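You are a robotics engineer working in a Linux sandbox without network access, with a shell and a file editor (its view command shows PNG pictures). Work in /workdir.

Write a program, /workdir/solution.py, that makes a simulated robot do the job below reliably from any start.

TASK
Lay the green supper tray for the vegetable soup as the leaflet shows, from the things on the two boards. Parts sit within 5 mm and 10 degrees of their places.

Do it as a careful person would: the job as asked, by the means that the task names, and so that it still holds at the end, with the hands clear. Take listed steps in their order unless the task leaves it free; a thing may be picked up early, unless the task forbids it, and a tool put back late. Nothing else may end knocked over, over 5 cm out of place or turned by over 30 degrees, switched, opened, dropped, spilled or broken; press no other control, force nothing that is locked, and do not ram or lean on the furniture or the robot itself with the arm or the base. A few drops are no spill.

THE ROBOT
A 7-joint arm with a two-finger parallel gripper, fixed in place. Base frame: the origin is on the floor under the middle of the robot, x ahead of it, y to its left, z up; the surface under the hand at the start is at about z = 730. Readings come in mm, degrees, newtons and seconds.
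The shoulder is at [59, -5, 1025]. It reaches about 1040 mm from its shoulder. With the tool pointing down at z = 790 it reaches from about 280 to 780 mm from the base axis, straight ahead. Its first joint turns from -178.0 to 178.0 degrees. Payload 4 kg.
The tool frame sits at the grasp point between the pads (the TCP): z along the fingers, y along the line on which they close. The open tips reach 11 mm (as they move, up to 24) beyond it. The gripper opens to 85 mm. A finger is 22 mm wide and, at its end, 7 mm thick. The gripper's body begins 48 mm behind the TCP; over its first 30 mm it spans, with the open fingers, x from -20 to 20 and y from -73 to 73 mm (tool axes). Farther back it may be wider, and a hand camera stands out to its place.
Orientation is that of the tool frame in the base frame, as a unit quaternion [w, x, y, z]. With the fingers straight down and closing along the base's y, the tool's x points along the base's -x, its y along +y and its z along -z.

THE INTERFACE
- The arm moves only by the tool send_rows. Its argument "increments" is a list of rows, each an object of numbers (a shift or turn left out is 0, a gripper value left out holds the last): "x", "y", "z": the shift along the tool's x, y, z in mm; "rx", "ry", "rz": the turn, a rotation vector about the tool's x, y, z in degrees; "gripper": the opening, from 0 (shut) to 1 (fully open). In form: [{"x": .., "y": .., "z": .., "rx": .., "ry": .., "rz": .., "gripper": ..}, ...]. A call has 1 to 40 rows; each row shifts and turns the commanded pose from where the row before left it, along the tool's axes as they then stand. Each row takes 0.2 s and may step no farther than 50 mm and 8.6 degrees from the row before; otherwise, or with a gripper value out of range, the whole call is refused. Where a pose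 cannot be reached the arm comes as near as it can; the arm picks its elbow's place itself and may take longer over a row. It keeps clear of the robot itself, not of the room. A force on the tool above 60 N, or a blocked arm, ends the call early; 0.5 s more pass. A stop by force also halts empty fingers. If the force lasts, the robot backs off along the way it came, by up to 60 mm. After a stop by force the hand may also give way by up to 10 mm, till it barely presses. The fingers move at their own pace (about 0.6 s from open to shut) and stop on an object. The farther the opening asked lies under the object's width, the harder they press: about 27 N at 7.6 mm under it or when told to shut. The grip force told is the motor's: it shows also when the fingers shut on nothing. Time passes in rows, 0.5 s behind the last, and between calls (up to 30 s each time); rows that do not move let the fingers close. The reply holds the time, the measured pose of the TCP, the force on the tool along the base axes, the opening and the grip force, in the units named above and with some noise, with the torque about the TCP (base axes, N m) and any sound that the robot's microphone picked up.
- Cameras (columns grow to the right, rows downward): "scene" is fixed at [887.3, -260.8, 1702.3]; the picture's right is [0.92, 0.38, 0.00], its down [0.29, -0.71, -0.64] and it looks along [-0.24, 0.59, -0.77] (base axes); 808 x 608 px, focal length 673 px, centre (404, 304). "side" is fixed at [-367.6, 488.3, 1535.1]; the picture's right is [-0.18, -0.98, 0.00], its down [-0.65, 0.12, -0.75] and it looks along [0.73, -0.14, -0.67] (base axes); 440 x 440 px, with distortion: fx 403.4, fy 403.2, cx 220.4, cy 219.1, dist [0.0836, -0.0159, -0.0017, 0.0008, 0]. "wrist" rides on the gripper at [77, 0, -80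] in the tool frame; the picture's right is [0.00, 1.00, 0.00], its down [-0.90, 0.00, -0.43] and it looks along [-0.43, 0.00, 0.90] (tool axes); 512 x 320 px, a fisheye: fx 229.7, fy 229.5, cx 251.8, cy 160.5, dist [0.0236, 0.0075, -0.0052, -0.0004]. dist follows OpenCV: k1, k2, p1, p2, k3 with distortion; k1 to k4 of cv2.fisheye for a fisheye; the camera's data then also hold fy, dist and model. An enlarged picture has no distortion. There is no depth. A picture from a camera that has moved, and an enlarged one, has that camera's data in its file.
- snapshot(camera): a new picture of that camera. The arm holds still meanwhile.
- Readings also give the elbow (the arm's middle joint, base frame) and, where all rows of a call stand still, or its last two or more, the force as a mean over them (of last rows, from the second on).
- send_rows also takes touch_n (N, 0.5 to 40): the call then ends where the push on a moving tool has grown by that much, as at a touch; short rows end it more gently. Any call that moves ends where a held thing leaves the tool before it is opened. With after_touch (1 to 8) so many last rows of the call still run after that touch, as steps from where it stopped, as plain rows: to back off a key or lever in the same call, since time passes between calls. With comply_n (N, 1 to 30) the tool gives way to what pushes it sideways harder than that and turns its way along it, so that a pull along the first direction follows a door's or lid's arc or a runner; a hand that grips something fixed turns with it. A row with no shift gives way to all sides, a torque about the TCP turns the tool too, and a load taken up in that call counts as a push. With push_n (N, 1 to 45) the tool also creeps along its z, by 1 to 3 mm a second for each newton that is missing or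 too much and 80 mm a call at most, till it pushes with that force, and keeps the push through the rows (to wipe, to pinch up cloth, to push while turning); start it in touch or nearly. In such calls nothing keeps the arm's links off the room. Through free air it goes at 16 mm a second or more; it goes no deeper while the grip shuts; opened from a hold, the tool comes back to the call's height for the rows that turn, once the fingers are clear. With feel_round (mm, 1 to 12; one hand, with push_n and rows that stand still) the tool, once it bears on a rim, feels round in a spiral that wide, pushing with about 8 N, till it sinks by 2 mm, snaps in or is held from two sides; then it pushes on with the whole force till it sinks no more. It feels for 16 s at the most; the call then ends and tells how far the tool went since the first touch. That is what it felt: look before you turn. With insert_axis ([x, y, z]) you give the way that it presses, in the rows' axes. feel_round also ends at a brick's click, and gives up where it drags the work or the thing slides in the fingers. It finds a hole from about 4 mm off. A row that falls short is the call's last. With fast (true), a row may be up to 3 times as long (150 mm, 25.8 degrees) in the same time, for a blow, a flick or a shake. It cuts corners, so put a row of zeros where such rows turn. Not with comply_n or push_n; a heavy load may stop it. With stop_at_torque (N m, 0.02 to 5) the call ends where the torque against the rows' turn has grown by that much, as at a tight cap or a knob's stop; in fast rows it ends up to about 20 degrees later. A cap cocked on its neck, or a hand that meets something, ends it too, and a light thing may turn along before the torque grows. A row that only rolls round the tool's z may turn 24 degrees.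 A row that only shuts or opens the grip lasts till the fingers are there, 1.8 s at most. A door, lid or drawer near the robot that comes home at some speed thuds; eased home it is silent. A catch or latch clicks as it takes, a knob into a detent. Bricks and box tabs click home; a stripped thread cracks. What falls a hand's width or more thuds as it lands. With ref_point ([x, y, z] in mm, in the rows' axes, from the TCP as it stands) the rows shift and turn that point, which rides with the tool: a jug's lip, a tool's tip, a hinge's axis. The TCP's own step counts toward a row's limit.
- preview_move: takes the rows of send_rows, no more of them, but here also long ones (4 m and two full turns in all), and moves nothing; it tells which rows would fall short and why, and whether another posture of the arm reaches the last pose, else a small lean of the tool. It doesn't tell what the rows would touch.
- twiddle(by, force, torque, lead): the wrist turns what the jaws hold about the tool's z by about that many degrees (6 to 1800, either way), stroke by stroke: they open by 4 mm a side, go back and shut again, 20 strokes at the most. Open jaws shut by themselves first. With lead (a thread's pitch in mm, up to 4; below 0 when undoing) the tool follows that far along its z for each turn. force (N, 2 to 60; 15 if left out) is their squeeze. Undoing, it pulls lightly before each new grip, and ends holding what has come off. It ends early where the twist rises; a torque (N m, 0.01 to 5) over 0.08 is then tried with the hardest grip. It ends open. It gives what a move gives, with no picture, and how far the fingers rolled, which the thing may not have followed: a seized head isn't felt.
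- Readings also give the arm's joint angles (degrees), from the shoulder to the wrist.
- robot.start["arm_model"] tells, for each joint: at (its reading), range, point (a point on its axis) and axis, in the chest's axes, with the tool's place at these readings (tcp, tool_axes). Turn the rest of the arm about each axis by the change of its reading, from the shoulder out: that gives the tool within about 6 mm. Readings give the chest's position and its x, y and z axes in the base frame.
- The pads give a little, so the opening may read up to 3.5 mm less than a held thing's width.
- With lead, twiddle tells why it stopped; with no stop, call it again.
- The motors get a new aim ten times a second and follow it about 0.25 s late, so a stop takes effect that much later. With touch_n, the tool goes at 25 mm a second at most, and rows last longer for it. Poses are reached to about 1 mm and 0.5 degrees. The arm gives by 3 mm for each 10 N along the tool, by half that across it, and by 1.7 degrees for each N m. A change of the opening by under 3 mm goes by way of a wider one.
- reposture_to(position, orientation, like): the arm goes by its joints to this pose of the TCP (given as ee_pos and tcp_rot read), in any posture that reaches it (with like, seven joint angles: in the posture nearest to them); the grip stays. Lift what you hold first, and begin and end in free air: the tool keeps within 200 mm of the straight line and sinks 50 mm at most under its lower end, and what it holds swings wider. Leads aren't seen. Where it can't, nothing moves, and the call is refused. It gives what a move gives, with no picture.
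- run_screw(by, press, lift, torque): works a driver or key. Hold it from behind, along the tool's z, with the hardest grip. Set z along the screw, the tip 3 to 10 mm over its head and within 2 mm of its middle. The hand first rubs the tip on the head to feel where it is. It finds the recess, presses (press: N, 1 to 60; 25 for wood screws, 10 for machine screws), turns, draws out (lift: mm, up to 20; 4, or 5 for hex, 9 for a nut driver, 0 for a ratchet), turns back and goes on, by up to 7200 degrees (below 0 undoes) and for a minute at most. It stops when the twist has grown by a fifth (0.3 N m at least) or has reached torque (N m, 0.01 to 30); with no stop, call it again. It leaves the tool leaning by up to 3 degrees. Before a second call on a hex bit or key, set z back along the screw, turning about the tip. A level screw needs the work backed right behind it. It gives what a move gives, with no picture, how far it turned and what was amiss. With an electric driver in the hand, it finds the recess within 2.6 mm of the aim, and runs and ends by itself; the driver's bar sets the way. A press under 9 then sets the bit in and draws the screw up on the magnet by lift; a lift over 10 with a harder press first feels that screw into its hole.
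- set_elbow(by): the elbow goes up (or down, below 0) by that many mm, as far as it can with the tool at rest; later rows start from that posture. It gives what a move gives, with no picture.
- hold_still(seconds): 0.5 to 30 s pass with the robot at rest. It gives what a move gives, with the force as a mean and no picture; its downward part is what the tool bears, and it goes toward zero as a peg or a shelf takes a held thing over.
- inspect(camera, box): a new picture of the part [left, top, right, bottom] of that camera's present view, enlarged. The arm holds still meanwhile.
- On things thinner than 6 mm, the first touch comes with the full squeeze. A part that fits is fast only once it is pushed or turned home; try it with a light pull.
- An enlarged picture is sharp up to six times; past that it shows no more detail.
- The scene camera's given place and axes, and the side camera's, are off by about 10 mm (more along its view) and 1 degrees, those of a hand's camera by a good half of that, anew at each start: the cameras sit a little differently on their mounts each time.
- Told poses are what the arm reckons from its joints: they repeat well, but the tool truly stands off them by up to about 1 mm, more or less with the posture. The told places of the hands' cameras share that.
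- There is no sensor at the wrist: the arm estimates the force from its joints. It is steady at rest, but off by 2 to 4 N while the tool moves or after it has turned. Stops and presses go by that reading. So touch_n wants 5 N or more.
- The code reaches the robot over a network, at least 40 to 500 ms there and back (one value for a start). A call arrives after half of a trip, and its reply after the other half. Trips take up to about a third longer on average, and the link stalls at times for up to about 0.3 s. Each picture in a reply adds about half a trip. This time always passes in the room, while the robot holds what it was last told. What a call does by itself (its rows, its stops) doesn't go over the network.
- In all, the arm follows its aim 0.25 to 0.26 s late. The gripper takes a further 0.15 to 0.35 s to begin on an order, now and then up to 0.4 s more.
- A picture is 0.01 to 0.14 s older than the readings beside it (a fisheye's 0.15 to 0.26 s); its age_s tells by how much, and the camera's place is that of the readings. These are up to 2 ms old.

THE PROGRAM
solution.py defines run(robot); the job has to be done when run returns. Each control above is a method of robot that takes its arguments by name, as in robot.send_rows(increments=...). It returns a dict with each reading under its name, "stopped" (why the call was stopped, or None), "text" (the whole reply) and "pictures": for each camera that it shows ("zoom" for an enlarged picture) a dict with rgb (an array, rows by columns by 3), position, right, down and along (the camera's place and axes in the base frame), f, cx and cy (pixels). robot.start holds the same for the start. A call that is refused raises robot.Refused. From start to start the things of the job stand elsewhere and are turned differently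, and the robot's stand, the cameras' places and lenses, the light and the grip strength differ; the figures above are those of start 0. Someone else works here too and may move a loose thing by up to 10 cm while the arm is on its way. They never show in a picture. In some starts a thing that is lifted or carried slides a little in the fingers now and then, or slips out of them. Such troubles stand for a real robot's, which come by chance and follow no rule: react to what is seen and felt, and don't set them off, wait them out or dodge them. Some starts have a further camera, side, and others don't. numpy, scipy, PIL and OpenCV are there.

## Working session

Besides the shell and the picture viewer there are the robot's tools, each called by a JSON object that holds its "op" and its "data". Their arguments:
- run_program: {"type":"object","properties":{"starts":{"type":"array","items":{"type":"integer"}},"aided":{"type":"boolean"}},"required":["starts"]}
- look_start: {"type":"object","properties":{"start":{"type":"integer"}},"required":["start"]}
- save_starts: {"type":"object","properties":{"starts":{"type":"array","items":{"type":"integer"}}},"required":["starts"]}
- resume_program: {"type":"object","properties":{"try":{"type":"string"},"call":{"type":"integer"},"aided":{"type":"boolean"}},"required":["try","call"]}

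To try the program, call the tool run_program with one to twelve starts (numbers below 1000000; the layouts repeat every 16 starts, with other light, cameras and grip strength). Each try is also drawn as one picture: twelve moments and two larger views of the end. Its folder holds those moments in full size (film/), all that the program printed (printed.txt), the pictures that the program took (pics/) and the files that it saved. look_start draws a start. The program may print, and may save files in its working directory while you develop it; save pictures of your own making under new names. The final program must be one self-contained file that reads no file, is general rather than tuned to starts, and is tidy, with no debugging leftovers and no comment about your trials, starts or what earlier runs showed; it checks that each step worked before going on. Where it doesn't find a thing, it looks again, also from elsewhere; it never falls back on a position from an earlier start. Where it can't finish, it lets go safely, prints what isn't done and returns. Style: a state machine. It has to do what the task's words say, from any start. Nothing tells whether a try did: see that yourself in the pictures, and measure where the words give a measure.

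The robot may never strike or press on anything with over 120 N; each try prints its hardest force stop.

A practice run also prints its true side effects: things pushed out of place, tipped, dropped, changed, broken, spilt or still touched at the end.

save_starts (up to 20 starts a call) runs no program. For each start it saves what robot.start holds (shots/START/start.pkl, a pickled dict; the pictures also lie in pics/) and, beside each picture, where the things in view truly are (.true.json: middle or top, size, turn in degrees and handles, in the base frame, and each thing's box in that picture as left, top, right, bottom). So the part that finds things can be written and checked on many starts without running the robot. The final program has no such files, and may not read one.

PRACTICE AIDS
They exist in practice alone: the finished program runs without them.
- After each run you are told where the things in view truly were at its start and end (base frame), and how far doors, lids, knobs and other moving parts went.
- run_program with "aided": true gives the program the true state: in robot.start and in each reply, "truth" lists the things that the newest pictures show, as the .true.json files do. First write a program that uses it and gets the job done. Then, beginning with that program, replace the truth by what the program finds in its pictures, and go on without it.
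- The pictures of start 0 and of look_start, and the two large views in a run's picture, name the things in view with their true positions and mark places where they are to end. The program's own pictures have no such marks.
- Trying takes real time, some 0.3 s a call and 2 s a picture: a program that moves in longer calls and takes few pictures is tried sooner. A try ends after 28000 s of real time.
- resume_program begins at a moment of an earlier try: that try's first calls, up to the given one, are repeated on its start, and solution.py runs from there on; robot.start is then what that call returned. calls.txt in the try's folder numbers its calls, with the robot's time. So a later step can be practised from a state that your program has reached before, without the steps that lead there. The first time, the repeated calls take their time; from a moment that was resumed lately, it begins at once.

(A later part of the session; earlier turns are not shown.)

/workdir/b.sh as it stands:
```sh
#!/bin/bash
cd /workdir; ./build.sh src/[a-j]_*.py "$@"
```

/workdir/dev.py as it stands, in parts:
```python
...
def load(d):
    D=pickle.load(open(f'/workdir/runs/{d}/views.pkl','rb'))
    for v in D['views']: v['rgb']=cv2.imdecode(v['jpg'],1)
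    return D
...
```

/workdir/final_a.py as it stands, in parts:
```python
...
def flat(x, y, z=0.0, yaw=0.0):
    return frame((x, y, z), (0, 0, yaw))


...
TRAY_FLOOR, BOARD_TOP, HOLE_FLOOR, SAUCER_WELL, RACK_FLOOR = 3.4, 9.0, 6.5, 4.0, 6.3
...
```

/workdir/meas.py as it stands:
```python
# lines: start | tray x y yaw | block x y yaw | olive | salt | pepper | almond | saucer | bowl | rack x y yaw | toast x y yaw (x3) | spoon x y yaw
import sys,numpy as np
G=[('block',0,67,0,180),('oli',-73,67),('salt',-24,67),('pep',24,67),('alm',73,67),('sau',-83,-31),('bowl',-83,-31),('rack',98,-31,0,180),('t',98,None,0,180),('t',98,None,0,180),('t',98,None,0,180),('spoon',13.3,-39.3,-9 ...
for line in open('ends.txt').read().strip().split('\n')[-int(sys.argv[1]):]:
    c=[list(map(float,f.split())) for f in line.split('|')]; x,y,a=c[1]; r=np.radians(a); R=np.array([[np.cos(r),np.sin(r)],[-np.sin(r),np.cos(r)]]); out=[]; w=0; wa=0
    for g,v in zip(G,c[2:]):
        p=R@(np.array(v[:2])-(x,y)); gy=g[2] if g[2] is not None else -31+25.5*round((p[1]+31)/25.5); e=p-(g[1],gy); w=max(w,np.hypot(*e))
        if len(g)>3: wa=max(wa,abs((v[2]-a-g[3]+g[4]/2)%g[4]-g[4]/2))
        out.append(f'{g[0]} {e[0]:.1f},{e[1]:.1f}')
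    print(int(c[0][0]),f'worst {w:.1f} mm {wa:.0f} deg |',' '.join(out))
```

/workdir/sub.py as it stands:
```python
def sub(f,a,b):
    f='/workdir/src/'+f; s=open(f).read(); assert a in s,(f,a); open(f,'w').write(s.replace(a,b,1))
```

View /workdir/viz/plan.png

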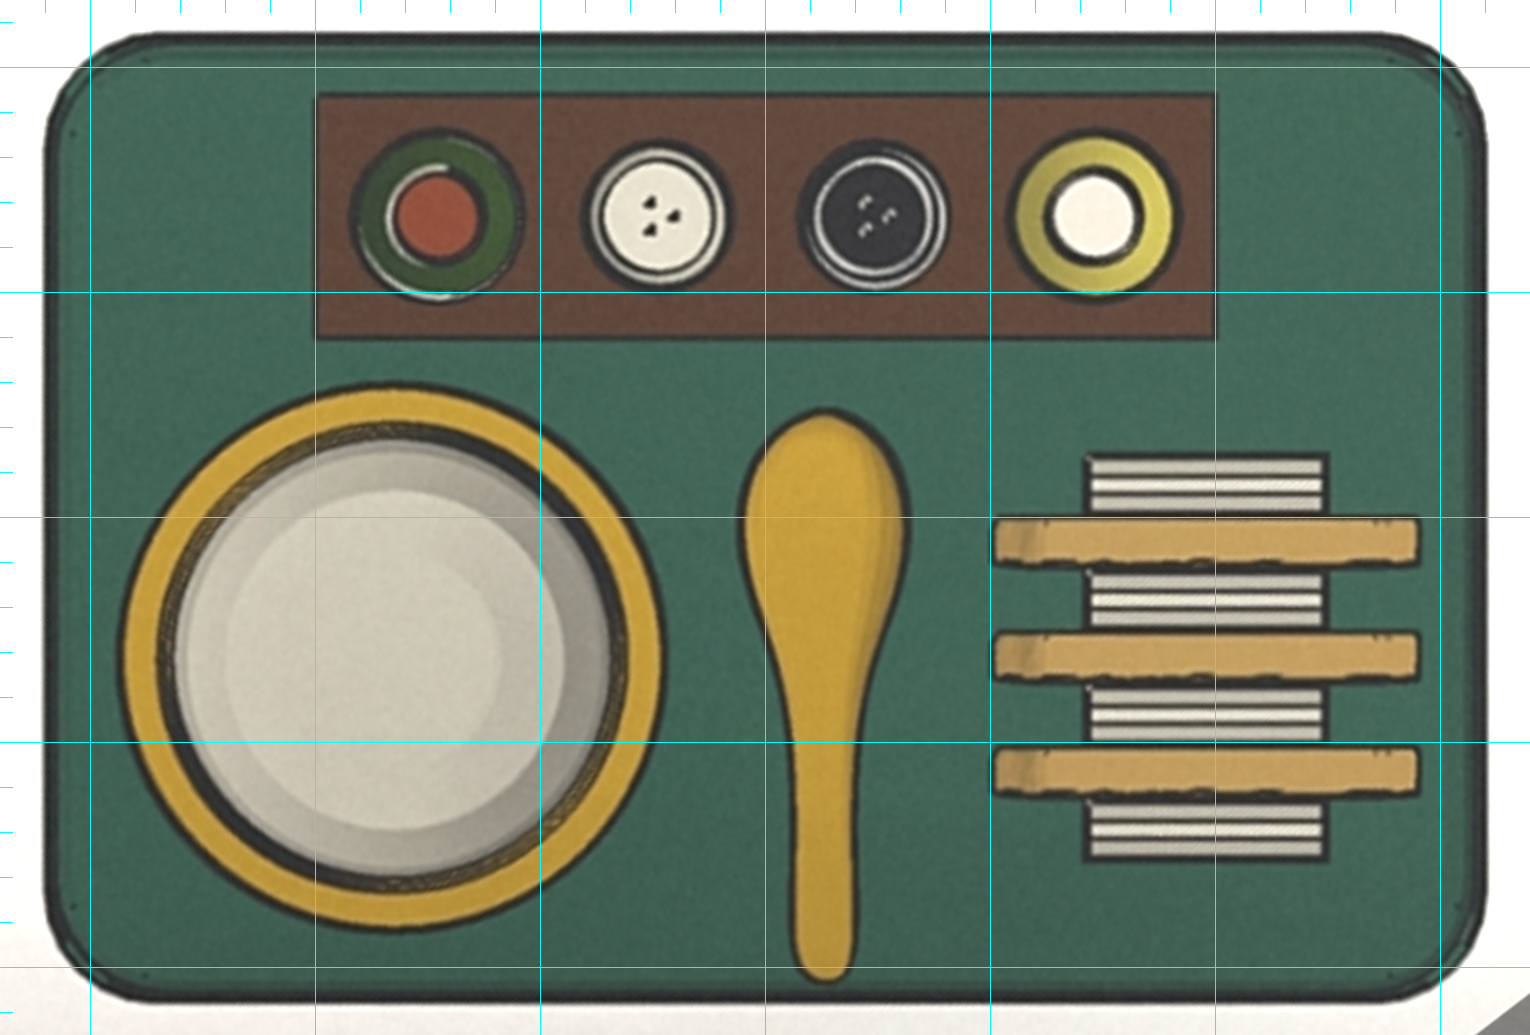

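```bash
cd /workdir && sed -n 185p src_bak_0530/e_models.py; grep -h 'flat(13' runs/019_start45/solution.py runs/020_start48/solution.py runs/021_start101/solution.py; for d in runs/019_* runs/020_*; do echo -n "$(basename $d): "; grep -A12 '^VERIFY spoon' $d/log.txt >/dev/null; awk '/^VERIFY spoon/{r=1} r&&/=> verify/{print; r=0}' $d/log.txt | sed 's/.*offset//' | tr '\n' ';'; echo; done; python meas.py 28 | awk '{print $1,$NF}' | tr '\n' ' '; echo; for d in runs/030_*; do echo -n "$(basename $d) $(wc -l < $d/calls.txt); "; done; for d in runs/020_*; do echo -n "$(basename $d) $(wc -l < $d/calls.txt) $(tail -1 $d/printed.txt | cut -c1-120)"; echo; done
```

```text
                  tray, flat(13.3, -38, TRAY_FLOOR, -90))
                  tray, flat(13.3, -38, TRAY_FLOOR, -90))
                  tray, flat(13.3, -38, TRAY_FLOOR, -90))
                  tray, flat(13.3, -39, TRAY_FLOOR, -90))
019_start45:  [1.4 0.3] [-1.3  0.5  0.4] ;
019_start46:  [1.5 0.2] [-1.3  0.7  0.4] ;
019_start47:  [0.7 0.2] [-0.5 -0.4  0.3] ;
019_start51:  [1.5 0. ] [-1.3 -0.5  0.5] ;
020_start48:  [1.9 0.3] [-1.5 -1.1  0.5] ;
020_start49:  [1.6 0.3] [-1.5  0.2  0.4] ;
020_start50:  [2.  0.4] [-1.5 -1.3  0.4] ;
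020_start52:  [1.6 0.4] [-1.5  0.1  0.4] ;
020_start53:  [1.4 0.6] [-1.1 -0.7  0.4] ;
020_start54:  [1.5 0.2] [-1.3 -0.   0.5] ;
020_start55:  [1.7 0.1] [-1.4  0.8  0.3] ;
020_start56:  [1.  0.5] [-0.9 -0.1  0.4] ;
020_start57:  [2.5 0.8] [-1.4  1.6  0.9] ;
020_start58:  [1.1 0.6] [-1.  -0.1  0.4] ;
020_start59:  [2.2 0.3] [-1.5 -1.6  0.5] ;
020_start60:  [1.7 0.1] [-1.5  0.7  0.4] ;
51 -0.4,2.1 45 -0.3,2.3 46 0.2,2.3 47 0.1,1.8 52 0.1,1.8 53 -0.4,2.1 54 -1.1,2.8 55 0.8,2.5 56 0.1,3.2 57 -0.1,2.1 58 0.1,2.1 59 -2.0,2.5 48 -1.9,2.1 49 -0.7,2.5 50 -2.0,2.9 60 0.7,2.5 61 -0.3,2.3 62 -1.2,2.3 63 0.8,2.5 64 -0.4,2.1 65 0.3,2.5 66 -0.1,2.7 67 -0.4,2.1 68 -1.3,1.8 69 0.3,2.7 70 -0.4,2.1 71 -0.6,2.5 72 -0.6,2.5 
030_start61 414; 030_start62 460; 030_start63 415; 030_start64 413; 030_start65 456; 030_start66 414; 030_start67 483; 030_start68 423; 030_start69 424; 030_start70 421; 030_start71 514; 030_start72 458; 020_start48 438 real 971 {'survey': 1, 'inspect': 13, 'grasp': 13, 'release': 12, 'lost': 1, 'search': 1, 'review': 1}
020_start49 416 real 929 {'survey': 1, 'inspect': 12, 'grasp': 12, 'release': 12, 'review': 1}
020_start50 412 real 867 {'survey': 1, 'inspect': 12, 'grasp': 12, 'release': 12, 'review': 1}
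020_start52 450 real 919 {'survey': 1, 'inspect': 13, 'grasp': 13, 'release': 13, 'review': 1}
020_start53 420 real 914 {'survey': 1, 'inspect': 12, 'grasp': 12, 'release': 12, 'review': 1}
020_start54 414 real 883 {'survey': 1, 'inspect': 12, 'grasp': 12, 'release': 12, 'review': 1}
020_start55 413 real 872 {'survey': 1, 'inspect': 12, 'grasp': 12, 'release': 12, 'review': 1}
020_start56 421 real 901 {'survey': 1, 'inspect': 12, 'grasp': 12, 'release': 12, 'review': 1}
020_start57 436 real 946 {'survey': 1, 'inspect': 14, 'grasp': 12, 'release': 12, 'review': 1}
020_start58 413 real 871 {'survey': 1, 'inspect': 12, 'grasp': 12, 'release': 12, 'review': 1}
020_start59 417 real 867 {'survey': 1, 'inspect': 12, 'grasp': 12, 'release': 12, 'review': 1}
020_start60 512 real 1040 {'survey': 1, 'inspect': 15, 'grasp': 15, 'release': 13, 'lost': 2, 'search': 2, 'review': 1}
```

```bash
cd /workdir && ls runs/030_start71/pics | wc -l && python - <<'EOF'
import json,glob,cv2,numpy as np
rows=[]
for s in (62,65,67,71):
    fs=sorted(glob.glob(f'runs/030_start{s}/pics/*.png')); ims=[]
    for f in fs:
        j=json.load(open(f[:-4]+'.json')); p=j.get('position') or j.get('camera',{}).get('position')
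        if p[2]<925: im=cv2.resize(cv2.imread(f),(100,100)); ims.append(im)
    print(s,len(fs),len(ims))
    ims=ims[-32:]; ims+= [np.zeros((100,100,3),np.uint8)]*(32-len(ims))
    b=np.vstack([np.hstack(ims[:16]),np.hstack(ims[16:]),np.full((12,1600,3),255,np.uint8)]); cv2.putText(b,str(s),(2,20),0,.7,(0,255,255),2); rows.append(b)
cv2.imwrite('viz/t.png',np.vstack(rows))
EOF
```

```text
536
62 246 29
65 240 37
67 255 34
71 268 44
```

View /workdir/viz/t.png

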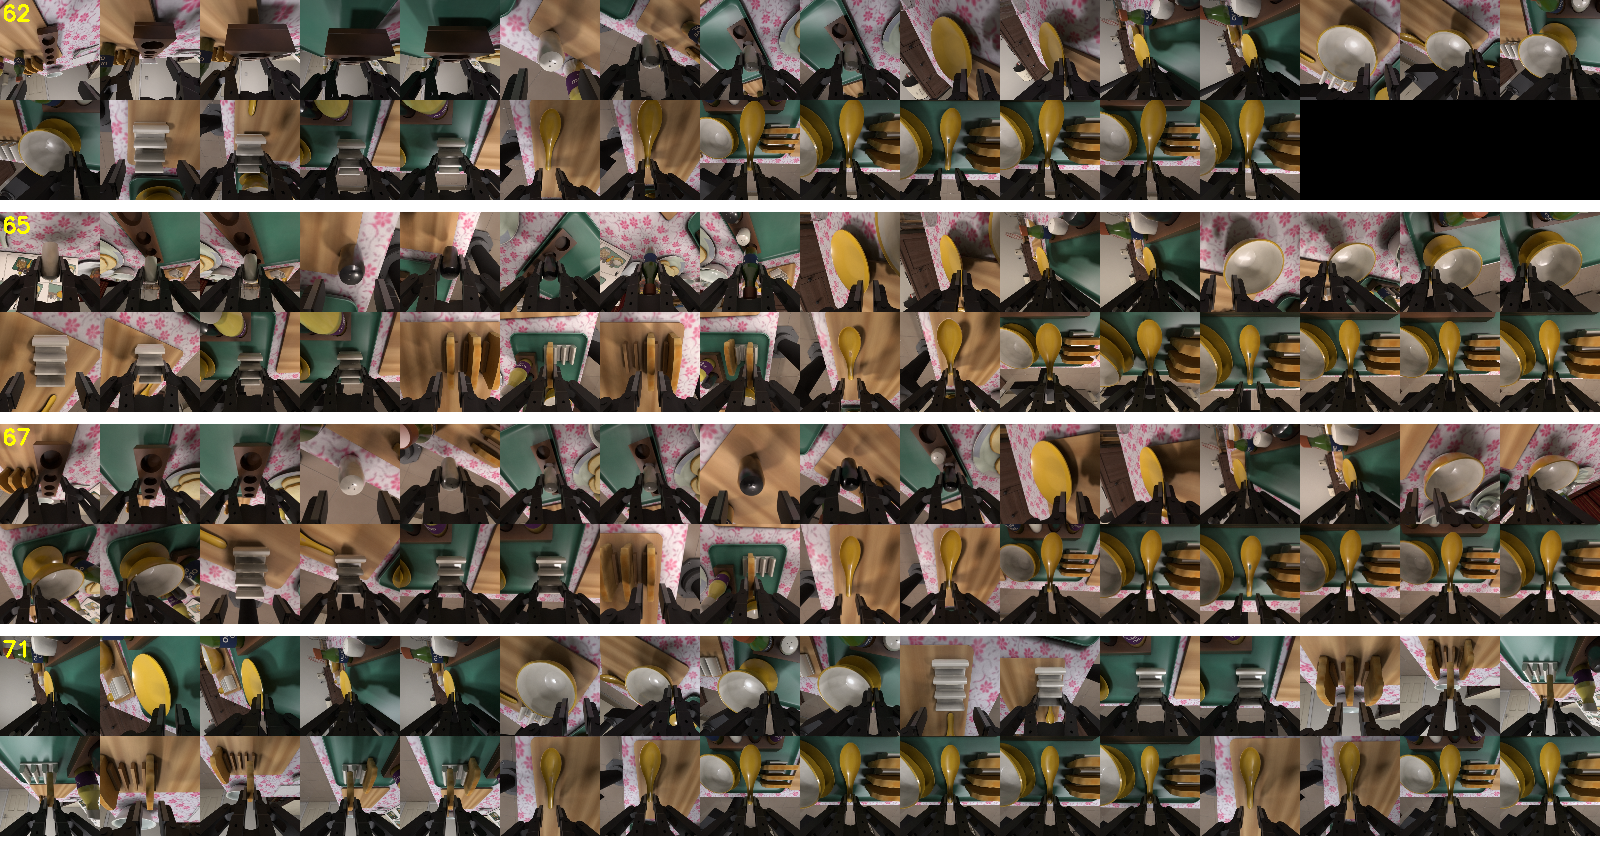

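```bash
cd /workdir && python - <<'EOF'
from sub import sub
sub('e_models.py','flat(13.3, -39, TRAY_FLOOR, -90)','flat(13.3, -38, TRAY_FLOOR, -90)')
EOF
./b.sh && awk 'length>120' solution.py; python -c "import solution; print('imports')"; diff solution.py final_a.py; cp solution.py final_b.py; md5sum solution.py
```

```text
1801 solution.py
imports
899c899
<     spoon = Thing("spoon", spoon_solid(), 360, spoon_grips, tray, flat(13.3, -38, TRAY_FLOOR, -90))
---
>     spoon = Thing("spoon", spoon_solid(), 360, spoon_grips, tray, flat(13.3, -39, TRAY_FLOOR, -90))
07ba61a46d2f41bae6f9d8acee53c2e5  solution.py
```

{"op": "run_program", "data": {"starts": [73,74,75,76,77,78,79,80,81,82,83,87], "aided": false}}

```text
start 73: the program ran to its end; ended at 607 s after 475 calls; force stops 0; side effects: none; picture: runs/031_start73/film.png
truly, at the start (base frame, mm): green supper tray middle [465.0, 286.0, 738.0], turned -50.0 degrees; cruet block middle [739.0, 113.0, 752.0], turned -38.0 degrees; olive oil cruet middle [762.0, 266.0, 788.0], turned -101.0 degrees; salt pot middle [601.0, 53.0, 769.0], turned -33.0 degrees; pepper pot middle [850.0, 29.0, 769.0], turned -112.0 degrees; almond oil cruet middle [636.0, -19.0, 797.0], turned 0.0 degrees; yellow saucer middle [205.0, 682.0, 748.0], turned -41.0 degrees; yellow bowl middle [340.0, 548.0, 766.0], turned 177.0 degrees; toast rack middle [218.0, 396.0, 754.0], turned 120.0 degrees; toast half middle [724.0, -73.0, 768.0], turned -38.0 degrees; toast half middle [746.0, -44.0, 768.0], turned -38.0 degrees; toast half middle [768.0, -16.0, 768.0], turned -38.0 degrees; yellow spoon middle [127.0, 510.0, 750.0], turned -41.0 degrees; soup spoon middle [603.0, 522.0, 768.0], turned -48.0 degrees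; soup bowl middle [583.0, 540.0, 758.0], turned -45.0 degrees; bread slice middle [710.0, 438.0, 769.0]
truly, at the end (base frame, mm): green supper tray middle [465.0, 286.0, 738.0], turned -50.0 degrees; cruet block middle [516.0, 330.0, 747.0], turned -51.0 degrees; olive oil cruet middle [470.0, 385.0, 798.0], turned -72.0 degrees; salt pot middle [502.0, 348.0, 770.0], turned 0.0 degrees; pepper pot middle [531.0, 311.0, 770.0], turned -48.0 degrees; almond oil cruet middle [562.0, 274.0, 798.0], turned 34.0 degrees; yellow saucer middle [387.0, 331.0, 744.0], turned -15.0 degrees; yellow bowl middle [388.0, 330.0, 765.0], turned 150.0 degrees; toast rack middle [502.0, 191.0, 749.0], turned 129.0 degrees; toast half middle [520.0, 208.0, 769.0], turned -51.0 degrees; toast half middle [482.0, 175.0, 769.0], turned -51.0 degrees; toast half middle [501.0, 192.0, 769.0], turned -51.0 degrees; yellow spoon middle [444.0, 253.0, 745.0], turned -140.0 degrees; bread slice middle [710.0, 438.0, 769.0]; bread plate middle [693.0, 432.0, 749.0], turned -45.0 degrees; soup spoon middle [603.0, 522.0, 768.0], turned -48.0 degrees
The tray is laid.

start 74: the program ran to its end; ended at 725 s after 456 calls; force stops 0; side effects: none; picture: runs/031_start74/film.png
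truly, at the start (base frame, mm): green supper tray middle [484.0, -46.0, 738.0], turned -89.0 degrees; cruet block middle [628.0, -343.0, 750.0], turned -139.0 degrees; olive oil cruet middle [487.0, -260.0, 797.0], turned -90.0 degrees; salt pot middle [426.0, -555.0, 760.0], turned -5.0 degrees; pepper pot middle [353.0, -297.0, 761.0], turned 152.0 degrees; almond oil cruet middle [568.0, -468.0, 797.0], turned 48.0 degrees; yellow saucer middle [620.0, 368.0, 746.0], turned 77.0 degrees; yellow bowl middle [472.0, 200.0, 766.0], turned 164.0 degrees; toast rack middle [500.0, 380.0, 754.0], turned -173.0 degrees; toast half middle [407.0, -448.0, 768.0], turned -90.0 degrees; toast half middle [443.0, -448.0, 768.0], turned -90.0 degrees; toast half middle [479.0, -448.0, 768.0], turned -90.0 degrees; yellow spoon middle [432.0, 344.0, 750.0], turned -86.0 degrees; soup spoon middle [745.0, 42.0, 768.0], turned -93.0 degrees; soup bowl middle [744.0, 69.0, 758.0], turned -90.0 degrees; bread slice middle [761.0, -93.0, 769.0]
truly, at the end (base frame, mm): green supper tray middle [484.0, -46.0, 738.0], turned -89.0 degrees; cruet block middle [552.0, -44.0, 747.0], turned -89.0 degrees; olive oil cruet middle [551.0, 28.0, 798.0], turned -57.0 degrees; salt pot middle [552.0, -20.0, 770.0], turned 48.0 degrees; pepper pot middle [552.0, -69.0, 770.0], turned -165.0 degrees; almond oil cruet middle [555.0, -117.0, 798.0], turned 91.0 degrees; yellow saucer middle [451.0, 36.0, 744.0], turned 89.0 degrees; yellow bowl middle [452.0, 35.0, 765.0], turned 136.0 degrees; toast rack middle [455.0, -144.0, 749.0], turned 92.0 degrees; toast half middle [455.0, -143.0, 769.0], turned -89.0 degrees; toast half middle [480.0, -143.0, 769.0], turned -89.0 degrees; toast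 half middle [430.0, -145.0, 769.0], turned -89.0 degrees; yellow spoon middle [447.0, -60.0, 745.0], turned -179.0 degrees; bread slice middle [761.0, -93.0, 769.0]; bread plate middle [745.0, -85.0, 749.0], turned -90.0 degrees; bread slice middle [768.0, -53.0, 760.0]
The tray is laid.

start 75: the program ran to its end; ended at 272 s after 126 calls; force stops 0; side effects: none; picture: runs/031_start75/film.png
truly, at the start (base frame, mm): green supper tray middle [438.0, 386.0, 738.0], turned -45.0 degrees; cruet block middle [666.0, 259.0, 752.0], turned 57.0 degrees; olive oil cruet middle [722.0, -39.0, 788.0], turned -112.0 degrees; salt pot middle [549.0, 182.0, 769.0], turned -45.0 degrees; pepper pot middle [821.0, 138.0, 769.0], turned -106.0 degrees; almond oil cruet middle [730.0, 202.0, 797.0], turned 136.0 degrees; yellow saucer middle [162.0, 765.0, 749.0], turned 150.0 degrees; yellow bowl middle [318.0, 656.0, 766.0], turned 3.0 degrees; toast rack middle [231.0, 493.0, 754.0], turned -22.0 degrees; toast half middle [675.0, 42.0, 768.0], turned -45.0 degrees; toast half middle [701.0, 67.0, 768.0], turned -45.0 degrees; toast half middle [726.0, 93.0, 768.0], turned -45.0 degrees; yellow spoon middle [115.0, 602.0, 750.0], turned -39.0 degrees; beech board middle [203.0, 622.0, 734.0], turned -39.0 degrees
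truly, at the end (base frame, mm): green supper tray middle [438.0, 386.0, 738.0], turned -45.0 degrees; cruet block middle [487.0, 436.0, 747.0], turned 135.0 degrees; olive oil cruet middle [722.0, -39.0, 788.0], turned -112.0 degrees; salt pot middle [603.0, 158.0, 769.0], turned -20.0 degrees; pepper pot middle [821.0, 138.0, 769.0], turned -106.0 degrees; almond oil cruet middle [730.0, 202.0, 797.0], turned 136.0 degrees; yellow saucer middle [162.0, 765.0, 749.0], turned 150.0 degrees; yellow bowl middle [318.0, 656.0, 766.0], turned 3.0 degrees; toast rack middle [231.0, 493.0, 754.0], turned -22.0 degrees; toast half middle [675.0, 42.0, 768.0], turned -45.0 degrees; toast half middle [701.0, 67.0, 768.0], turned -45.0 degrees; toast half middle [726.0, 93.0, 768.0], turned -45.0 degrees; yellow spoon middle [115.0, 602.0, 750.0], turned -39.0 degrees; beech board middle [680.0, 157.0, 742.0], turned -45.0 degrees; soup bowl middle [912.0, -2.0, 758.0], turned -55.0 degrees; soup spoon middle [944.0, 194.0, 741.0], turned 37.0 degrees
Not done, as the salt pot could not be put in its place: salt pot, pepper pot, olive oil cruet, almond oil cruet, saucer, bowl, toast rack, toast, toast, toast, spoon.

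start 76: the program ran to its end; ended at 703 s after 499 calls; force stops 0; side effects: none; picture: runs/031_start76/film.png
truly, at the start (base frame, mm): green supper tray middle [474.0, 269.0, 738.0], turned -48.0 degrees; cruet block middle [806.0, 156.0, 750.0], turned -145.0 degrees; olive oil cruet middle [753.0, 275.0, 788.0], turned -157.0 degrees; salt pot middle [668.0, -96.0, 760.0], turned -6.0 degrees; pepper pot middle [630.0, 108.0, 769.0], turned 117.0 degrees; almond oil cruet middle [759.0, -170.0, 788.0], turned 179.0 degrees; yellow saucer middle [166.0, 637.0, 749.0], turned -76.0 degrees; yellow bowl middle [413.0, 602.0, 757.0], turned 59.0 degrees; toast rack middle [282.0, 434.0, 754.0], turned -60.0 degrees; toast half middle [711.0, -64.0, 768.0], turned -45.0 degrees; toast half middle [736.0, -39.0, 768.0], turned -45.0 degrees; toast half middle [762.0, -13.0, 768.0], turned -45.0 degrees; yellow spoon middle [146.0, 497.0, 750.0], turned -38.0 degrees; beech board middle [233.0, 518.0, 734.0], turned -38.0 degrees; soup spoon middle [603.0, 522.0, 768.0], turned -48.0 degrees; soup bowl middle [583.0, 540.0, 758.0], turned -45.0 degrees
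truly, at the end (base frame, mm): green supper tray middle [474.0, 269.0, 738.0], turned -48.0 degrees; cruet block middle [525.0, 314.0, 747.0], turned -48.0 degrees; olive oil cruet middle [478.0, 368.0, 798.0], turned 179.0 degrees; salt pot middle [510.0, 333.0, 770.0], turned 40.0 degrees; pepper pot middle [542.0, 295.0, 770.0], turned -36.0 degrees; almond oil cruet middle [574.0, 258.0, 798.0], turned -155.0 degrees; yellow saucer middle [396.0, 310.0, 744.0], turned -69.0 degrees; yellow bowl middle [396.0, 310.0, 765.0], turned 15.0 degrees; toast rack middle [517.0, 175.0, 749.0], turned -48.0 degrees; toast half middle [497.0, 158.0, 769.0], turned -48.0 degrees; toast half middle [516.0, 175.0, 769.0], turned -48.0 degrees; toast half middle [535.0, 192.0, 769.0], turned -48.0 degrees; yellow spoon middle [456.0, 234.0, 745.0], turned -138.0 degrees; bread slice middle [710.0, 438.0, 769.0]; bread plate middle [693.0, 432.0, 749.0], turned -45.0 degrees; bread slice middle [686.0, 470.0, 760.0]
The pepper pot has slipped out of the fingers.
The tray is laid.

start 77: the program ran to its end; ended at 449 s after 155 calls; force stops 0; side effects: none; picture: runs/031_start77/film.png
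truly, at the start (base frame, mm): green supper tray middle [518.0, -100.0, 738.0], turned -90.0 degrees; cruet block middle [612.0, -395.0, 752.0], turned -90.0 degrees; olive oil cruet middle [546.0, -325.0, 797.0], turned 50.0 degrees; salt pot middle [516.0, -603.0, 761.0], turned 164.0 degrees; pepper pot middle [457.0, -301.0, 769.0], turned 152.0 degrees; almond oil cruet middle [455.0, -410.0, 797.0], turned -9.0 degrees; yellow saucer middle [616.0, 373.0, 747.0], turned -172.0 degrees; yellow bowl middle [678.0, 170.0, 762.0], turned -76.0 degrees; toast rack middle [547.0, 226.0, 754.0], turned -2.0 degrees; toast half middle [457.0, -498.0, 768.0], turned -90.0 degrees; toast half middle [493.0, -498.0, 768.0], turned -90.0 degrees; toast half middle [529.0, -498.0, 768.0], turned -90.0 degrees; yellow spoon middle [483.0, 287.0, 750.0], turned -92.0 degrees; beech board middle [542.0, -420.0, 742.0], turned -90.0 degrees; bread slice middle [812.0, -143.0, 769.0]; bread plate middle [795.0, -134.0, 749.0], turned -90.0 degrees
truly, at the end (base frame, mm): green supper tray middle [518.0, -100.0, 738.0], turned -90.0 degrees; cruet block middle [587.0, -101.0, 747.0], turned -90.0 degrees; olive oil cruet middle [546.0, -325.0, 797.0], turned 50.0 degrees; salt pot middle [585.0, -78.0, 770.0], turned -167.0 degrees; pepper pot middle [497.0, -340.0, 769.0], turned 151.0 degrees; almond oil cruet middle [455.0, -410.0, 797.0], turned -9.0 degrees; yellow saucer middle [616.0, 373.0, 747.0], turned -172.0 degrees; yellow bowl middle [678.0, 170.0, 762.0], turned -76.0 degrees; toast rack middle [547.0, 226.0, 754.0], turned -2.0 degrees; toast half middle [457.0, -498.0, 768.0], turned -90.0 degrees; toast half middle [493.0, -498.0, 768.0], turned -90.0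 degrees; toast half middle [529.0, -498.0, 768.0], turned -90.0 degrees; yellow spoon middle [483.0, 287.0, 750.0], turned -92.0 degrees; bread slice middle [812.0, -143.0, 769.0]; bread plate middle [795.0, -134.0, 749.0], turned -90.0 degrees; bread slice middle [818.0, -103.0, 760.0]
Not done, as the pepper pot could not be put in its place: pepper pot, olive oil cruet, almond oil cruet, saucer, bowl, toast rack, toast, toast, toast, spoon.

start 78: the program ran to its end; ended at 646 s after 410 calls; force stops 0; side effects: none; picture: runs/031_start78/film.png
truly, at the start (base frame, mm): green supper tray middle [513.0, 172.0, 738.0], turned -44.0 degrees; cruet block middle [828.0, -31.0, 752.0], turned 115.0 degrees; olive oil cruet middle [715.0, -67.0, 797.0], turned 115.0 degrees; salt pot middle [605.0, -55.0, 769.0], turned 109.0 degrees; pepper pot middle [766.0, -252.0, 760.0], turned 55.0 degrees; almond oil cruet middle [634.0, -116.0, 788.0], turned -105.0 degrees; yellow saucer middle [300.0, 543.0, 748.0], turned 180.0 degrees; yellow bowl middle [361.0, 374.0, 766.0], turned -47.0 degrees; toast rack middle [294.0, 291.0, 754.0], turned -132.0 degrees; toast half middle [746.0, -170.0, 768.0], turned -45.0 degrees; toast half middle [772.0, -145.0, 768.0], turned -45.0 degrees; toast half middle [797.0, -119.0, 768.0], turned -45.0 degrees; yellow spoon middle [191.0, 394.0, 750.0], turned -47.0 degrees; beech board middle [281.0, 401.0, 734.0], turned -47.0 degrees; soup bowl middle [618.0, 434.0, 758.0], turned -45.0 degrees; soup spoon middle [638.0, 416.0, 768.0], turned -48.0 degrees
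truly, at the end (base frame, mm): green supper tray middle [513.0, 172.0, 738.0], turned -44.0 degrees; cruet block middle [560.0, 221.0, 747.0], turned 136.0 degrees; olive oil cruet middle [507.0, 272.0, 798.0], turned 145.0 degrees; salt pot middle [543.0, 238.0, 770.0], turned 139.0 degrees; pepper pot middle [577.0, 204.0, 770.0], turned 115.0 degrees; almond oil cruet middle [612.0, 170.0, 798.0], turned -75.0 degrees; yellow saucer middle [432.0, 208.0, 744.0], turned 171.0 degrees; yellow bowl middle [432.0, 208.0, 765.0], turned -67.0 degrees; toast rack middle [561.0, 82.0, 749.0], turned 135.0 degrees; toast half middle [542.0, 64.0, 769.0], turned -45.0 degrees; toast half middle [559.0, 82.0, 769.0], turned -45.0 degrees; toast half middle [579.0, 99.0, 769.0], turned -44.0 degrees; yellow spoon middle [496.0, 136.0, 745.0], turned -134.0 degrees; bread slice middle [746.0, 332.0, 769.0]; bread plate middle [728.0, 326.0, 749.0], turned -45.0 degrees; bread slice middle [722.0, 364.0, 760.0]
The tray is laid.

start 79: the program ran to its end; ended at 554 s after 412 calls; force stops 0; side effects: none; picture: runs/031_start79/film.png
truly, at the start (base frame, mm): green supper tray middle [373.0, 350.0, 738.0], turned -45.0 degrees; cruet block middle [641.0, 154.0, 752.0], turned -45.0 degrees; olive oil cruet middle [533.0, 144.0, 797.0], turned -160.0 degrees; salt pot middle [661.0, 289.0, 760.0], turned 113.0 degrees; pepper pot middle [498.0, 53.0, 769.0], turned 164.0 degrees; almond oil cruet middle [708.0, -74.0, 788.0], turned 122.0 degrees; yellow saucer middle [127.0, 678.0, 749.0], turned -48.0 degrees; yellow bowl middle [264.0, 591.0, 766.0], turned -117.0 degrees; toast rack middle [146.0, 498.0, 754.0], turned 42.0 degrees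; toast half middle [605.0, -29.0, 768.0], turned -45.0 degrees; toast half middle [630.0, -3.0, 768.0], turned -45.0 degrees; toast half middle [655.0, 22.0, 768.0], turned -45.0 degrees; yellow spoon middle [57.0, 594.0, 750.0], turned -48.0 degrees; soup spoon middle [496.0, 557.0, 768.0], turned -48.0 degrees; soup bowl middle [477.0, 575.0, 758.0], turned -45.0 degrees; beech board middle [147.0, 599.0, 734.0], turned -48.0 degrees
truly, at the end (base frame, mm): green supper tray middle [373.0, 350.0, 738.0], turned -45.0 degrees; cruet block middle [422.0, 398.0, 747.0], turned -45.0 degrees; olive oil cruet middle [370.0, 450.0, 798.0], turned -118.0 degrees; salt pot middle [405.0, 415.0, 770.0], turned 156.0 degrees; pepper pot middle [440.0, 382.0, 770.0], turned -143.0 degrees; almond oil cruet middle [474.0, 346.0, 798.0], turned 174.0 degrees; yellow saucer middle [293.0, 386.0, 744.0], turned -24.0 degrees; yellow bowl middle [293.0, 386.0, 765.0], turned -122.0 degrees; toast rack middle [422.0, 260.0, 749.0], turned -45.0 degrees; toast half middle [403.0, 242.0, 769.0], turned -44.0 degrees; toast half middle [422.0, 260.0, 769.0], turned -44.0 degrees; toast half middle [439.0, 277.0, 769.0], turned -44.0 degrees; yellow spoon middle [357.0, 314.0, 745.0], turned -135.0 degrees; soup spoon middle [496.0, 557.0, 768.0], turned -48.0 degrees; bread slice middle [604.0, 473.0, 769.0]; bread plate middle [587.0, 467.0, 749.0], turned -45.0 degrees
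The tray is laid.

start 80: the program ran to its end; ended at 489 s after 418 calls; force stops 0; side effects: none; picture: runs/031_start80/film.png
truly, at the start (base frame, mm): green supper tray middle [461.0, 402.0, 738.0], turned -43.0 degrees; cruet block middle [712.0, 224.0, 752.0], turned -45.0 degrees; olive oil cruet middle [672.0, 162.0, 797.0], turned 30.0 degrees; salt pot middle [736.0, 386.0, 760.0], turned -116.0 degrees; pepper pot middle [597.0, 54.0, 760.0], turned 72.0 degrees; almond oil cruet middle [552.0, 191.0, 797.0], turned -171.0 degrees; yellow saucer middle [192.0, 694.0, 749.0], turned -48.0 degrees; yellow bowl middle [312.0, 612.0, 766.0], turned -43.0 degrees; toast rack middle [211.0, 513.0, 754.0], turned 42.0 degrees; toast half middle [675.0, 42.0, 768.0], turned -45.0 degrees; toast half middle [701.0, 67.0, 768.0], turned -45.0 degrees; toast half middle [726.0, 93.0, 768.0], turned -45.0 degrees; yellow spoon middle [122.0, 610.0, 750.0], turned -48.0 degrees; beech board middle [212.0, 615.0, 734.0], turned -48.0 degrees
truly, at the end (base frame, mm): green supper tray middle [461.0, 402.0, 738.0], turned -43.0 degrees; cruet block middle [508.0, 451.0, 747.0], turned -44.0 degrees; olive oil cruet middle [456.0, 503.0, 798.0], turned 70.0 degrees; salt pot middle [491.0, 468.0, 770.0], turned -75.0 degrees; pepper pot middle [526.0, 435.0, 770.0], turned 112.0 degrees; almond oil cruet middle [562.0, 402.0, 798.0], turned -150.0 degrees; yellow saucer middle [378.0, 438.0, 744.0], turned -88.0 degrees; yellow bowl middle [378.0, 438.0, 765.0], turned -63.0 degrees; toast rack middle [510.0, 314.0, 749.0], turned -44.0 degrees; toast half middle [491.0, 296.0, 769.0], turned -44.0 degrees; toast half middle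 [509.0, 314.0, 769.0], turned -44.0 degrees; toast half middle [527.0, 332.0, 769.0], turned -44.0 degrees; yellow spoon middle [444.0, 367.0, 745.0], turned -134.0 degrees; bread slice middle [675.0, 543.0, 769.0]; bread plate middle [657.0, 538.0, 749.0], turned -45.0 degrees; soup spoon middle [567.0, 627.0, 768.0], turned -48.0 degrees
The tray is laid.

start 81: the program ran to its end; ended at 733 s after 575 calls; force stops 0; side effects: none; picture: runs/031_start81/film.png
truly, at the start (base frame, mm): green supper tray middle [469.0, -70.0, 738.0], turned -91.0 degrees; cruet block middle [568.0, -379.0, 752.0], turned -88.0 degrees; olive oil cruet middle [692.0, -251.0, 788.0], turned 132.0 degrees; salt pot middle [671.0, -416.0, 760.0], turned -116.0 degrees; pepper pot middle [393.0, -309.0, 769.0], turned 60.0 degrees; almond oil cruet middle [494.0, -384.0, 797.0], turned 59.0 degrees; yellow saucer middle [576.0, 406.0, 749.0], turned 4.0 degrees; yellow bowl middle [639.0, 248.0, 757.0], turned -177.0 degrees; toast rack middle [461.0, 217.0, 754.0], turned -153.0 degrees; toast half middle [416.0, -486.0, 768.0], turned -88.0 degrees; toast half middle [452.0, -485.0, 768.0], turned -88.0 degrees; toast half middle [488.0, -484.0, 768.0], turned -88.0 degrees; yellow spoon middle [406.0, 359.0, 750.0], turned -87.0 degrees; beech board middle [479.0, 307.0, 734.0], turned -87.0 degrees; soup bowl middle [744.0, 69.0, 758.0], turned -90.0 degrees; soup spoon middle [745.0, 42.0, 768.0], turned -93.0 degrees
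truly, at the end (base frame, mm): green supper tray middle [469.0, -70.0, 738.0], turned -91.0 degrees; cruet block middle [537.0, -71.0, 747.0], turned -91.0 degrees; olive oil cruet middle [538.0, 2.0, 798.0], turned 160.0 degrees; salt pot middle [537.0, -47.0, 770.0], turned -29.0 degrees; pepper pot middle [536.0, -95.0, 770.0], turned 87.0 degrees; almond oil cruet middle [535.0, -144.0, 798.0], turned 87.0 degrees; yellow saucer middle [439.0, 13.0, 744.0], turned 12.0 degrees; yellow bowl middle [439.0, 13.0, 765.0], turned 153.0 degrees; toast rack middle [437.0, -168.0, 749.0], turned -91.0 degrees; toast half middle [410.0, -171.0, 769.0], turned -91.0 degrees; toast half middle [462.0, -167.0, 769.0], turned -91.0 degrees; toast half middle [436.0, -168.0, 769.0], turned -91.0 degrees; yellow spoon middle [432.0, -82.0, 745.0], turned 179.0 degrees; bread slice middle [762.0, -93.0, 769.0]; bread plate middle [745.0, -84.0, 749.0], turned -90.0 degrees; bread slice middle [768.0, -53.0, 760.0]
The tray is laid.

start 82: the program ran to its end; ended at 711 s after 458 calls; force stops 0; side effects: none; picture: runs/031_start82/film.png
truly, at the start (base frame, mm): green supper tray middle [547.0, -86.0, 738.0], turned -84.0 degrees; cruet block middle [657.0, -430.0, 751.0], turned -162.0 degrees; olive oil cruet middle [478.0, -390.0, 797.0], turned 35.0 degrees; salt pot middle [740.0, -302.0, 760.0], turned 69.0 degrees; pepper pot middle [682.0, -313.0, 760.0], turned -8.0 degrees; almond oil cruet middle [473.0, -606.0, 788.0], turned 129.0 degrees; yellow saucer middle [600.0, 382.0, 749.0], turned -3.0 degrees; yellow bowl middle [630.0, 210.0, 766.0], turned 128.0 degrees; toast rack middle [482.0, 174.0, 754.0], turned -169.0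 degrees; toast half middle [457.0, -498.0, 768.0], turned -90.0 degrees; toast half middle [493.0, -498.0, 768.0], turned -90.0 degrees; toast half middle [529.0, -498.0, 768.0], turned -90.0 degrees; yellow spoon middle [468.0, 318.0, 750.0], turned -76.0 degrees; beech board middle [542.0, -420.0, 742.0], turned -90.0 degrees; bread slice middle [811.0, -143.0, 769.0]; bread plate middle [795.0, -135.0, 749.0], turned -90.0 degrees
truly, at the end (base frame, mm): green supper tray middle [547.0, -86.0, 738.0], turned -84.0 degrees; cruet block middle [615.0, -79.0, 747.0], turned -84.0 degrees; olive oil cruet middle [607.0, -6.0, 798.0], turned 81.0 degrees; salt pot middle [613.0, -55.0, 770.0], turned 125.0 degrees; pepper pot middle [617.0, -103.0, 770.0], turned 18.0 degrees; almond oil cruet middle [622.0, -153.0, 798.0], turned -175.0 degrees; yellow saucer middle [508.0, -8.0, 744.0], turned 13.0 degrees; yellow bowl middle [508.0, -8.0, 765.0], turned 94.0 degrees; toast rack middle [526.0, -187.0, 749.0], turned 95.0 degrees; toast half middle [551.0, -185.0, 769.0], turned -85.0 degrees; toast half middle [525.0, -187.0, 769.0], turned -85.0 degrees; toast half middle [502.0, -189.0, 769.0], turned -85.0 degrees; yellow spoon middle [512.0, -103.0, 745.0], turned -174.0 degrees; bread slice middle [811.0, -143.0, 769.0]; bread plate middle [795.0, -135.0, 749.0], turned -90.0 degrees; soup spoon middle [795.0, -8.0, 768.0], turned -93.0 degrees
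The cruet block has slipped out of the fingers.
The tray is laid.

start 83: the program ran to its end; ended at 527 s after 432 calls; force stops 0; side effects: none; picture: runs/031_start83/film.png
truly, at the start (base frame, mm): green supper tray middle [453.0, 407.0, 738.0], turned -43.0 degrees; cruet block middle [712.0, 224.0, 752.0], turned -45.0 degrees; olive oil cruet middle [561.0, 139.0, 797.0], turned -157.0 degrees; salt pot middle [582.0, 60.0, 760.0], turned -179.0 degrees; pepper pot middle [612.0, 217.0, 769.0], turned -75.0 degrees; almond oil cruet middle [757.0, 442.0, 788.0], turned 148.0 degrees; yellow saucer middle [192.0, 725.0, 749.0], turned -159.0 degrees; yellow bowl middle [396.0, 690.0, 757.0], turned -46.0 degrees; toast rack middle [195.0, 517.0, 754.0], turned -22.0 degrees; toast half middle [675.0, 42.0, 768.0], turned -45.0 degrees; toast half middle [701.0, 67.0, 768.0], turned -45.0 degrees; toast half middle [726.0, 93.0, 768.0], turned -45.0 degrees; yellow spoon middle [130.0, 620.0, 750.0], turned -46.0 degrees; beech board middle [680.0, 157.0, 742.0], turned -45.0 degrees
truly, at the end (base frame, mm): green supper tray middle [453.0, 407.0, 738.0], turned -43.0 degrees; cruet block middle [500.0, 457.0, 747.0], turned -43.0 degrees; olive oil cruet middle [446.0, 507.0, 798.0], turned -124.0 degrees; salt pot middle [481.0, 474.0, 770.0], turned -136.0 degrees; pepper pot middle [517.0, 441.0, 770.0], turned -53.0 degrees; almond oil cruet middle [553.0, 408.0, 798.0], turned -159.0 degrees; yellow saucer middle [371.0, 441.0, 744.0], turned -155.0 degrees; yellow bowl middle [371.0, 442.0, 765.0], turned -81.0 degrees; toast rack middle [503.0, 318.0, 749.0], turned -43.0 degrees; toast half middle [520.0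, 336.0, 769.0], turned -43.0 degrees; toast half middle [503.0, 318.0, 769.0], turned -43.0 degrees; toast half middle [485.0, 299.0, 769.0], turned -43.0 degrees; yellow spoon middle [437.0, 371.0, 745.0], turned -133.0 degrees; bread slice middle [675.0, 544.0, 769.0]; bread plate middle [657.0, 538.0, 749.0], turned -45.0 degrees; soup spoon middle [567.0, 628.0, 768.0], turned -48.0 degrees
The tray is laid.

start 87: the program ran to its end; ended at 987 s after 661 calls; force stops 0; side effects: none; picture: runs/031_start87/film.png
truly, at the start (base frame, mm): green supper tray middle [512.0, 234.0, 738.0], turned -45.0 degrees; cruet block middle [850.0, 93.0, 750.0], turned 148.0 degrees; olive oil cruet middle [701.0, 48.0, 797.0], turned 92.0 degrees; salt pot middle [621.0, -46.0, 761.0], turned 82.0 degrees; pepper pot middle [810.0, 252.0, 760.0], turned -122.0 degrees; almond oil cruet middle [643.0, 26.0, 797.0], turned -133.0 degrees; yellow saucer middle [194.0, 643.0, 746.0], turned 124.0 degrees; yellow bowl middle [370.0, 487.0, 766.0], turned -34.0 degrees; toast rack middle [310.0, 398.0, 754.0], turned 56.0 degrees; toast half middle [746.0, -99.0, 768.0], turned -45.0 degrees; toast half middle [771.0, -74.0, 768.0], turned -45.0 degrees; toast half middle [797.0, -48.0, 768.0], turned -45.0 degrees; yellow spoon middle [200.0, 469.0, 750.0], turned -34.0 degrees; beech board middle [285.0, 496.0, 734.0], turned -34.0 degrees
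truly, at the end (base frame, mm): green supper tray middle [512.0, 234.0, 738.0], turned -45.0 degrees; cruet block middle [560.0, 284.0, 747.0], turned 135.0 degrees; olive oil cruet middle [508.0, 335.0, 798.0], turned 123.0 degrees; salt pot middle [542.0, 301.0, 770.0], turned 123.0 degrees; pepper pot middle [577.0, 267.0, 770.0], turned -80.0 degrees; almond oil cruet middle [612.0, 232.0, 798.0], turned -111.0 degrees; yellow saucer middle [432.0, 272.0, 744.0], turned 116.0 degrees; yellow bowl middle [432.0, 272.0, 765.0], turned -65.0 degrees; toast rack middle [561.0, 145.0, 749.0], turned 135.0 degrees; toast half middle [542.0, 127.0, 769.0], turned -44.0 degrees; toast half middle [559.0, 147.0, 769.0], turned -44.0 degrees; toast half middle [578.0, 163.0, 769.0], turned -45.0 degrees; yellow spoon middle [200.0, 469.0, 750.0], turned -34.0 degrees; marrow piece middle [835.0, 440.0, 824.0], turned -45.0 degrees; marrow piece middle [884.0, 448.0, 825.0], turned -45.0 degrees; bread slice middle [778.0, 387.0, 759.0]
Not done, as the toast rack could not be put in its place: toast rack, toast, toast, toast, spoon.
```

```bash
cd /workdir && cat >> ends.txt <<'EOF'
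73|465 286 -50|516 330 -51|470 385|502 348|531 311|562 274|387 331|388 330|502 191 129|520 208 -51|482 175 -51|501 192 -51|444 253 -140
74|484 -46 -89|552 -44 -89|551 28|552 -20|552 -69|555 -117|451 36|452 35|455 -144 92|455 -143 -89|480 -143 -89|430 -145 -89|447 -60 -179
76|474 269 -48|525 314 -48|478 368|510 333|542 295|574 258|396 310|396 310|517 175 -48|497 158 -48|516 175 -48|535 192 -48|456 234 -138
78|513 172 -44|560 221 136|507 272|543 238|577 204|612 170|432 208|432 208|561 82 135|542 64 -45|559 82 -45|579 99 -44|496 136 -134
79|373 350 -45|422 398 -45|370 450|405 415|440 382|474 346|293 386|293 386|422 260 -45|403 242 -44|422 260 -44|439 277 -44|357 314 -135
80|461 402 -43|508 451 -44|456 503|491 468|526 435|562 402|378 438|378 438|510 314 -44|491 296 -44|509 314 -44|527 332 -44|444 367 -134
81|469 -70 -91|537 -71 -91|538 2|537 -47|536 -95|535 -144|439 13|439 13|437 -168 -91|410 -171 -91|462 -167 -91|436 -168 -91|432 -82 179
82|547 -86 -84|615 -79 -84|607 -6|613 -55|617 -103|622 -153|508 -8|508 -8|526 -187 95|551 -185 -85|525 -187 -85|502 -189 -85|512 -103 -174
83|453 407 -43|500 457 -43|446 507|481 474|517 441|553 408|371 441|371 442|503 318 -43|520 336 -43|503 318 -43|485 299 -43|437 371 -133
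EOF
python meas.py 9 | cut -c1-26
python - <<'EOF'
import json,glob,cv2,numpy as np
rows=[]
for s in (75,77):
    fs=sorted(glob.glob(f'runs/031_start{s}/pics/*.png')); fs=[f for f in fs if 'zoom' in f]; print(s,len(fs))
    ims=[]
    for f in fs[-36:-12]:
        im=cv2.resize(cv2.imread(f),(200,200)); cv2.putText(im,f.split('/')[-1][:3],(2,20),0,.7,(0,255,255),2); ims.append(im)
    rows+= [np.hstack(ims[i:i+8]) for i in (0,8,16)]
cv2.imwrite('viz/t.png',np.vstack(rows))
EOF
tail -45 runs/031_start75/calls.txt | tr '\n' ';'
```

```text
73 worst 3.8 mm 1 deg | bl
74 worst 2.9 mm 1 deg | bl
76 worst 3.1 mm 0 deg | bl
78 worst 3.0 mm 1 deg | bl
79 worst 3.1 mm 1 deg | bl
80 worst 3.8 mm 1 deg | bl
81 worst 4.1 mm 0 deg | bl
82 worst 2.7 mm 1 deg | bl
83 worst 2.1 mm 0 deg | bl
75 64
77 82
82 126.5 s send_rows;83 126.5 s inspect;84 126.6 s inspect;85 126.7 s inspect;86 130.0 s send_rows;87 131.4 s send_rows;88 131.5 s inspect;89 134.1 s send_rows;90 134.1 s inspect;91 134.2 s inspect;92 134.3 s inspect;93 138.1 s send_rows;94 139.6 s send_rows;95 139.7 s inspect;96 140.6 s send_rows;97 143.4 s send_rows;98 144.8 s send_rows;99 146.5 s send_rows;100 146.6 s inspect;101 150.1 s send_rows;102 151.5 s send_rows;103 153.2 s send_rows;104 171.7 s send_rows;105 172.4 s send_rows;106 172.5 s inspect;107 172.6 s inspect;108 172.7 s inspect;109 190.9 s send_rows;110 192.5 s send_rows;111 192.5 s inspect;112 210.8 s send_rows;113 210.8 s inspect;114 210.9 s inspect;115 211.0 s inspect;116 229.1 s send_rows;117 230.7 s send_rows;118 230.8 s inspect;119 249.0 s send_rows;120 249.1 s inspect;121 249.2 s inspect;122 249.3 s inspect;123 269.1 s send_rows;124 270.6 s send_rows;125 270.7 s inspect;126 272.3 s send_rows;
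```

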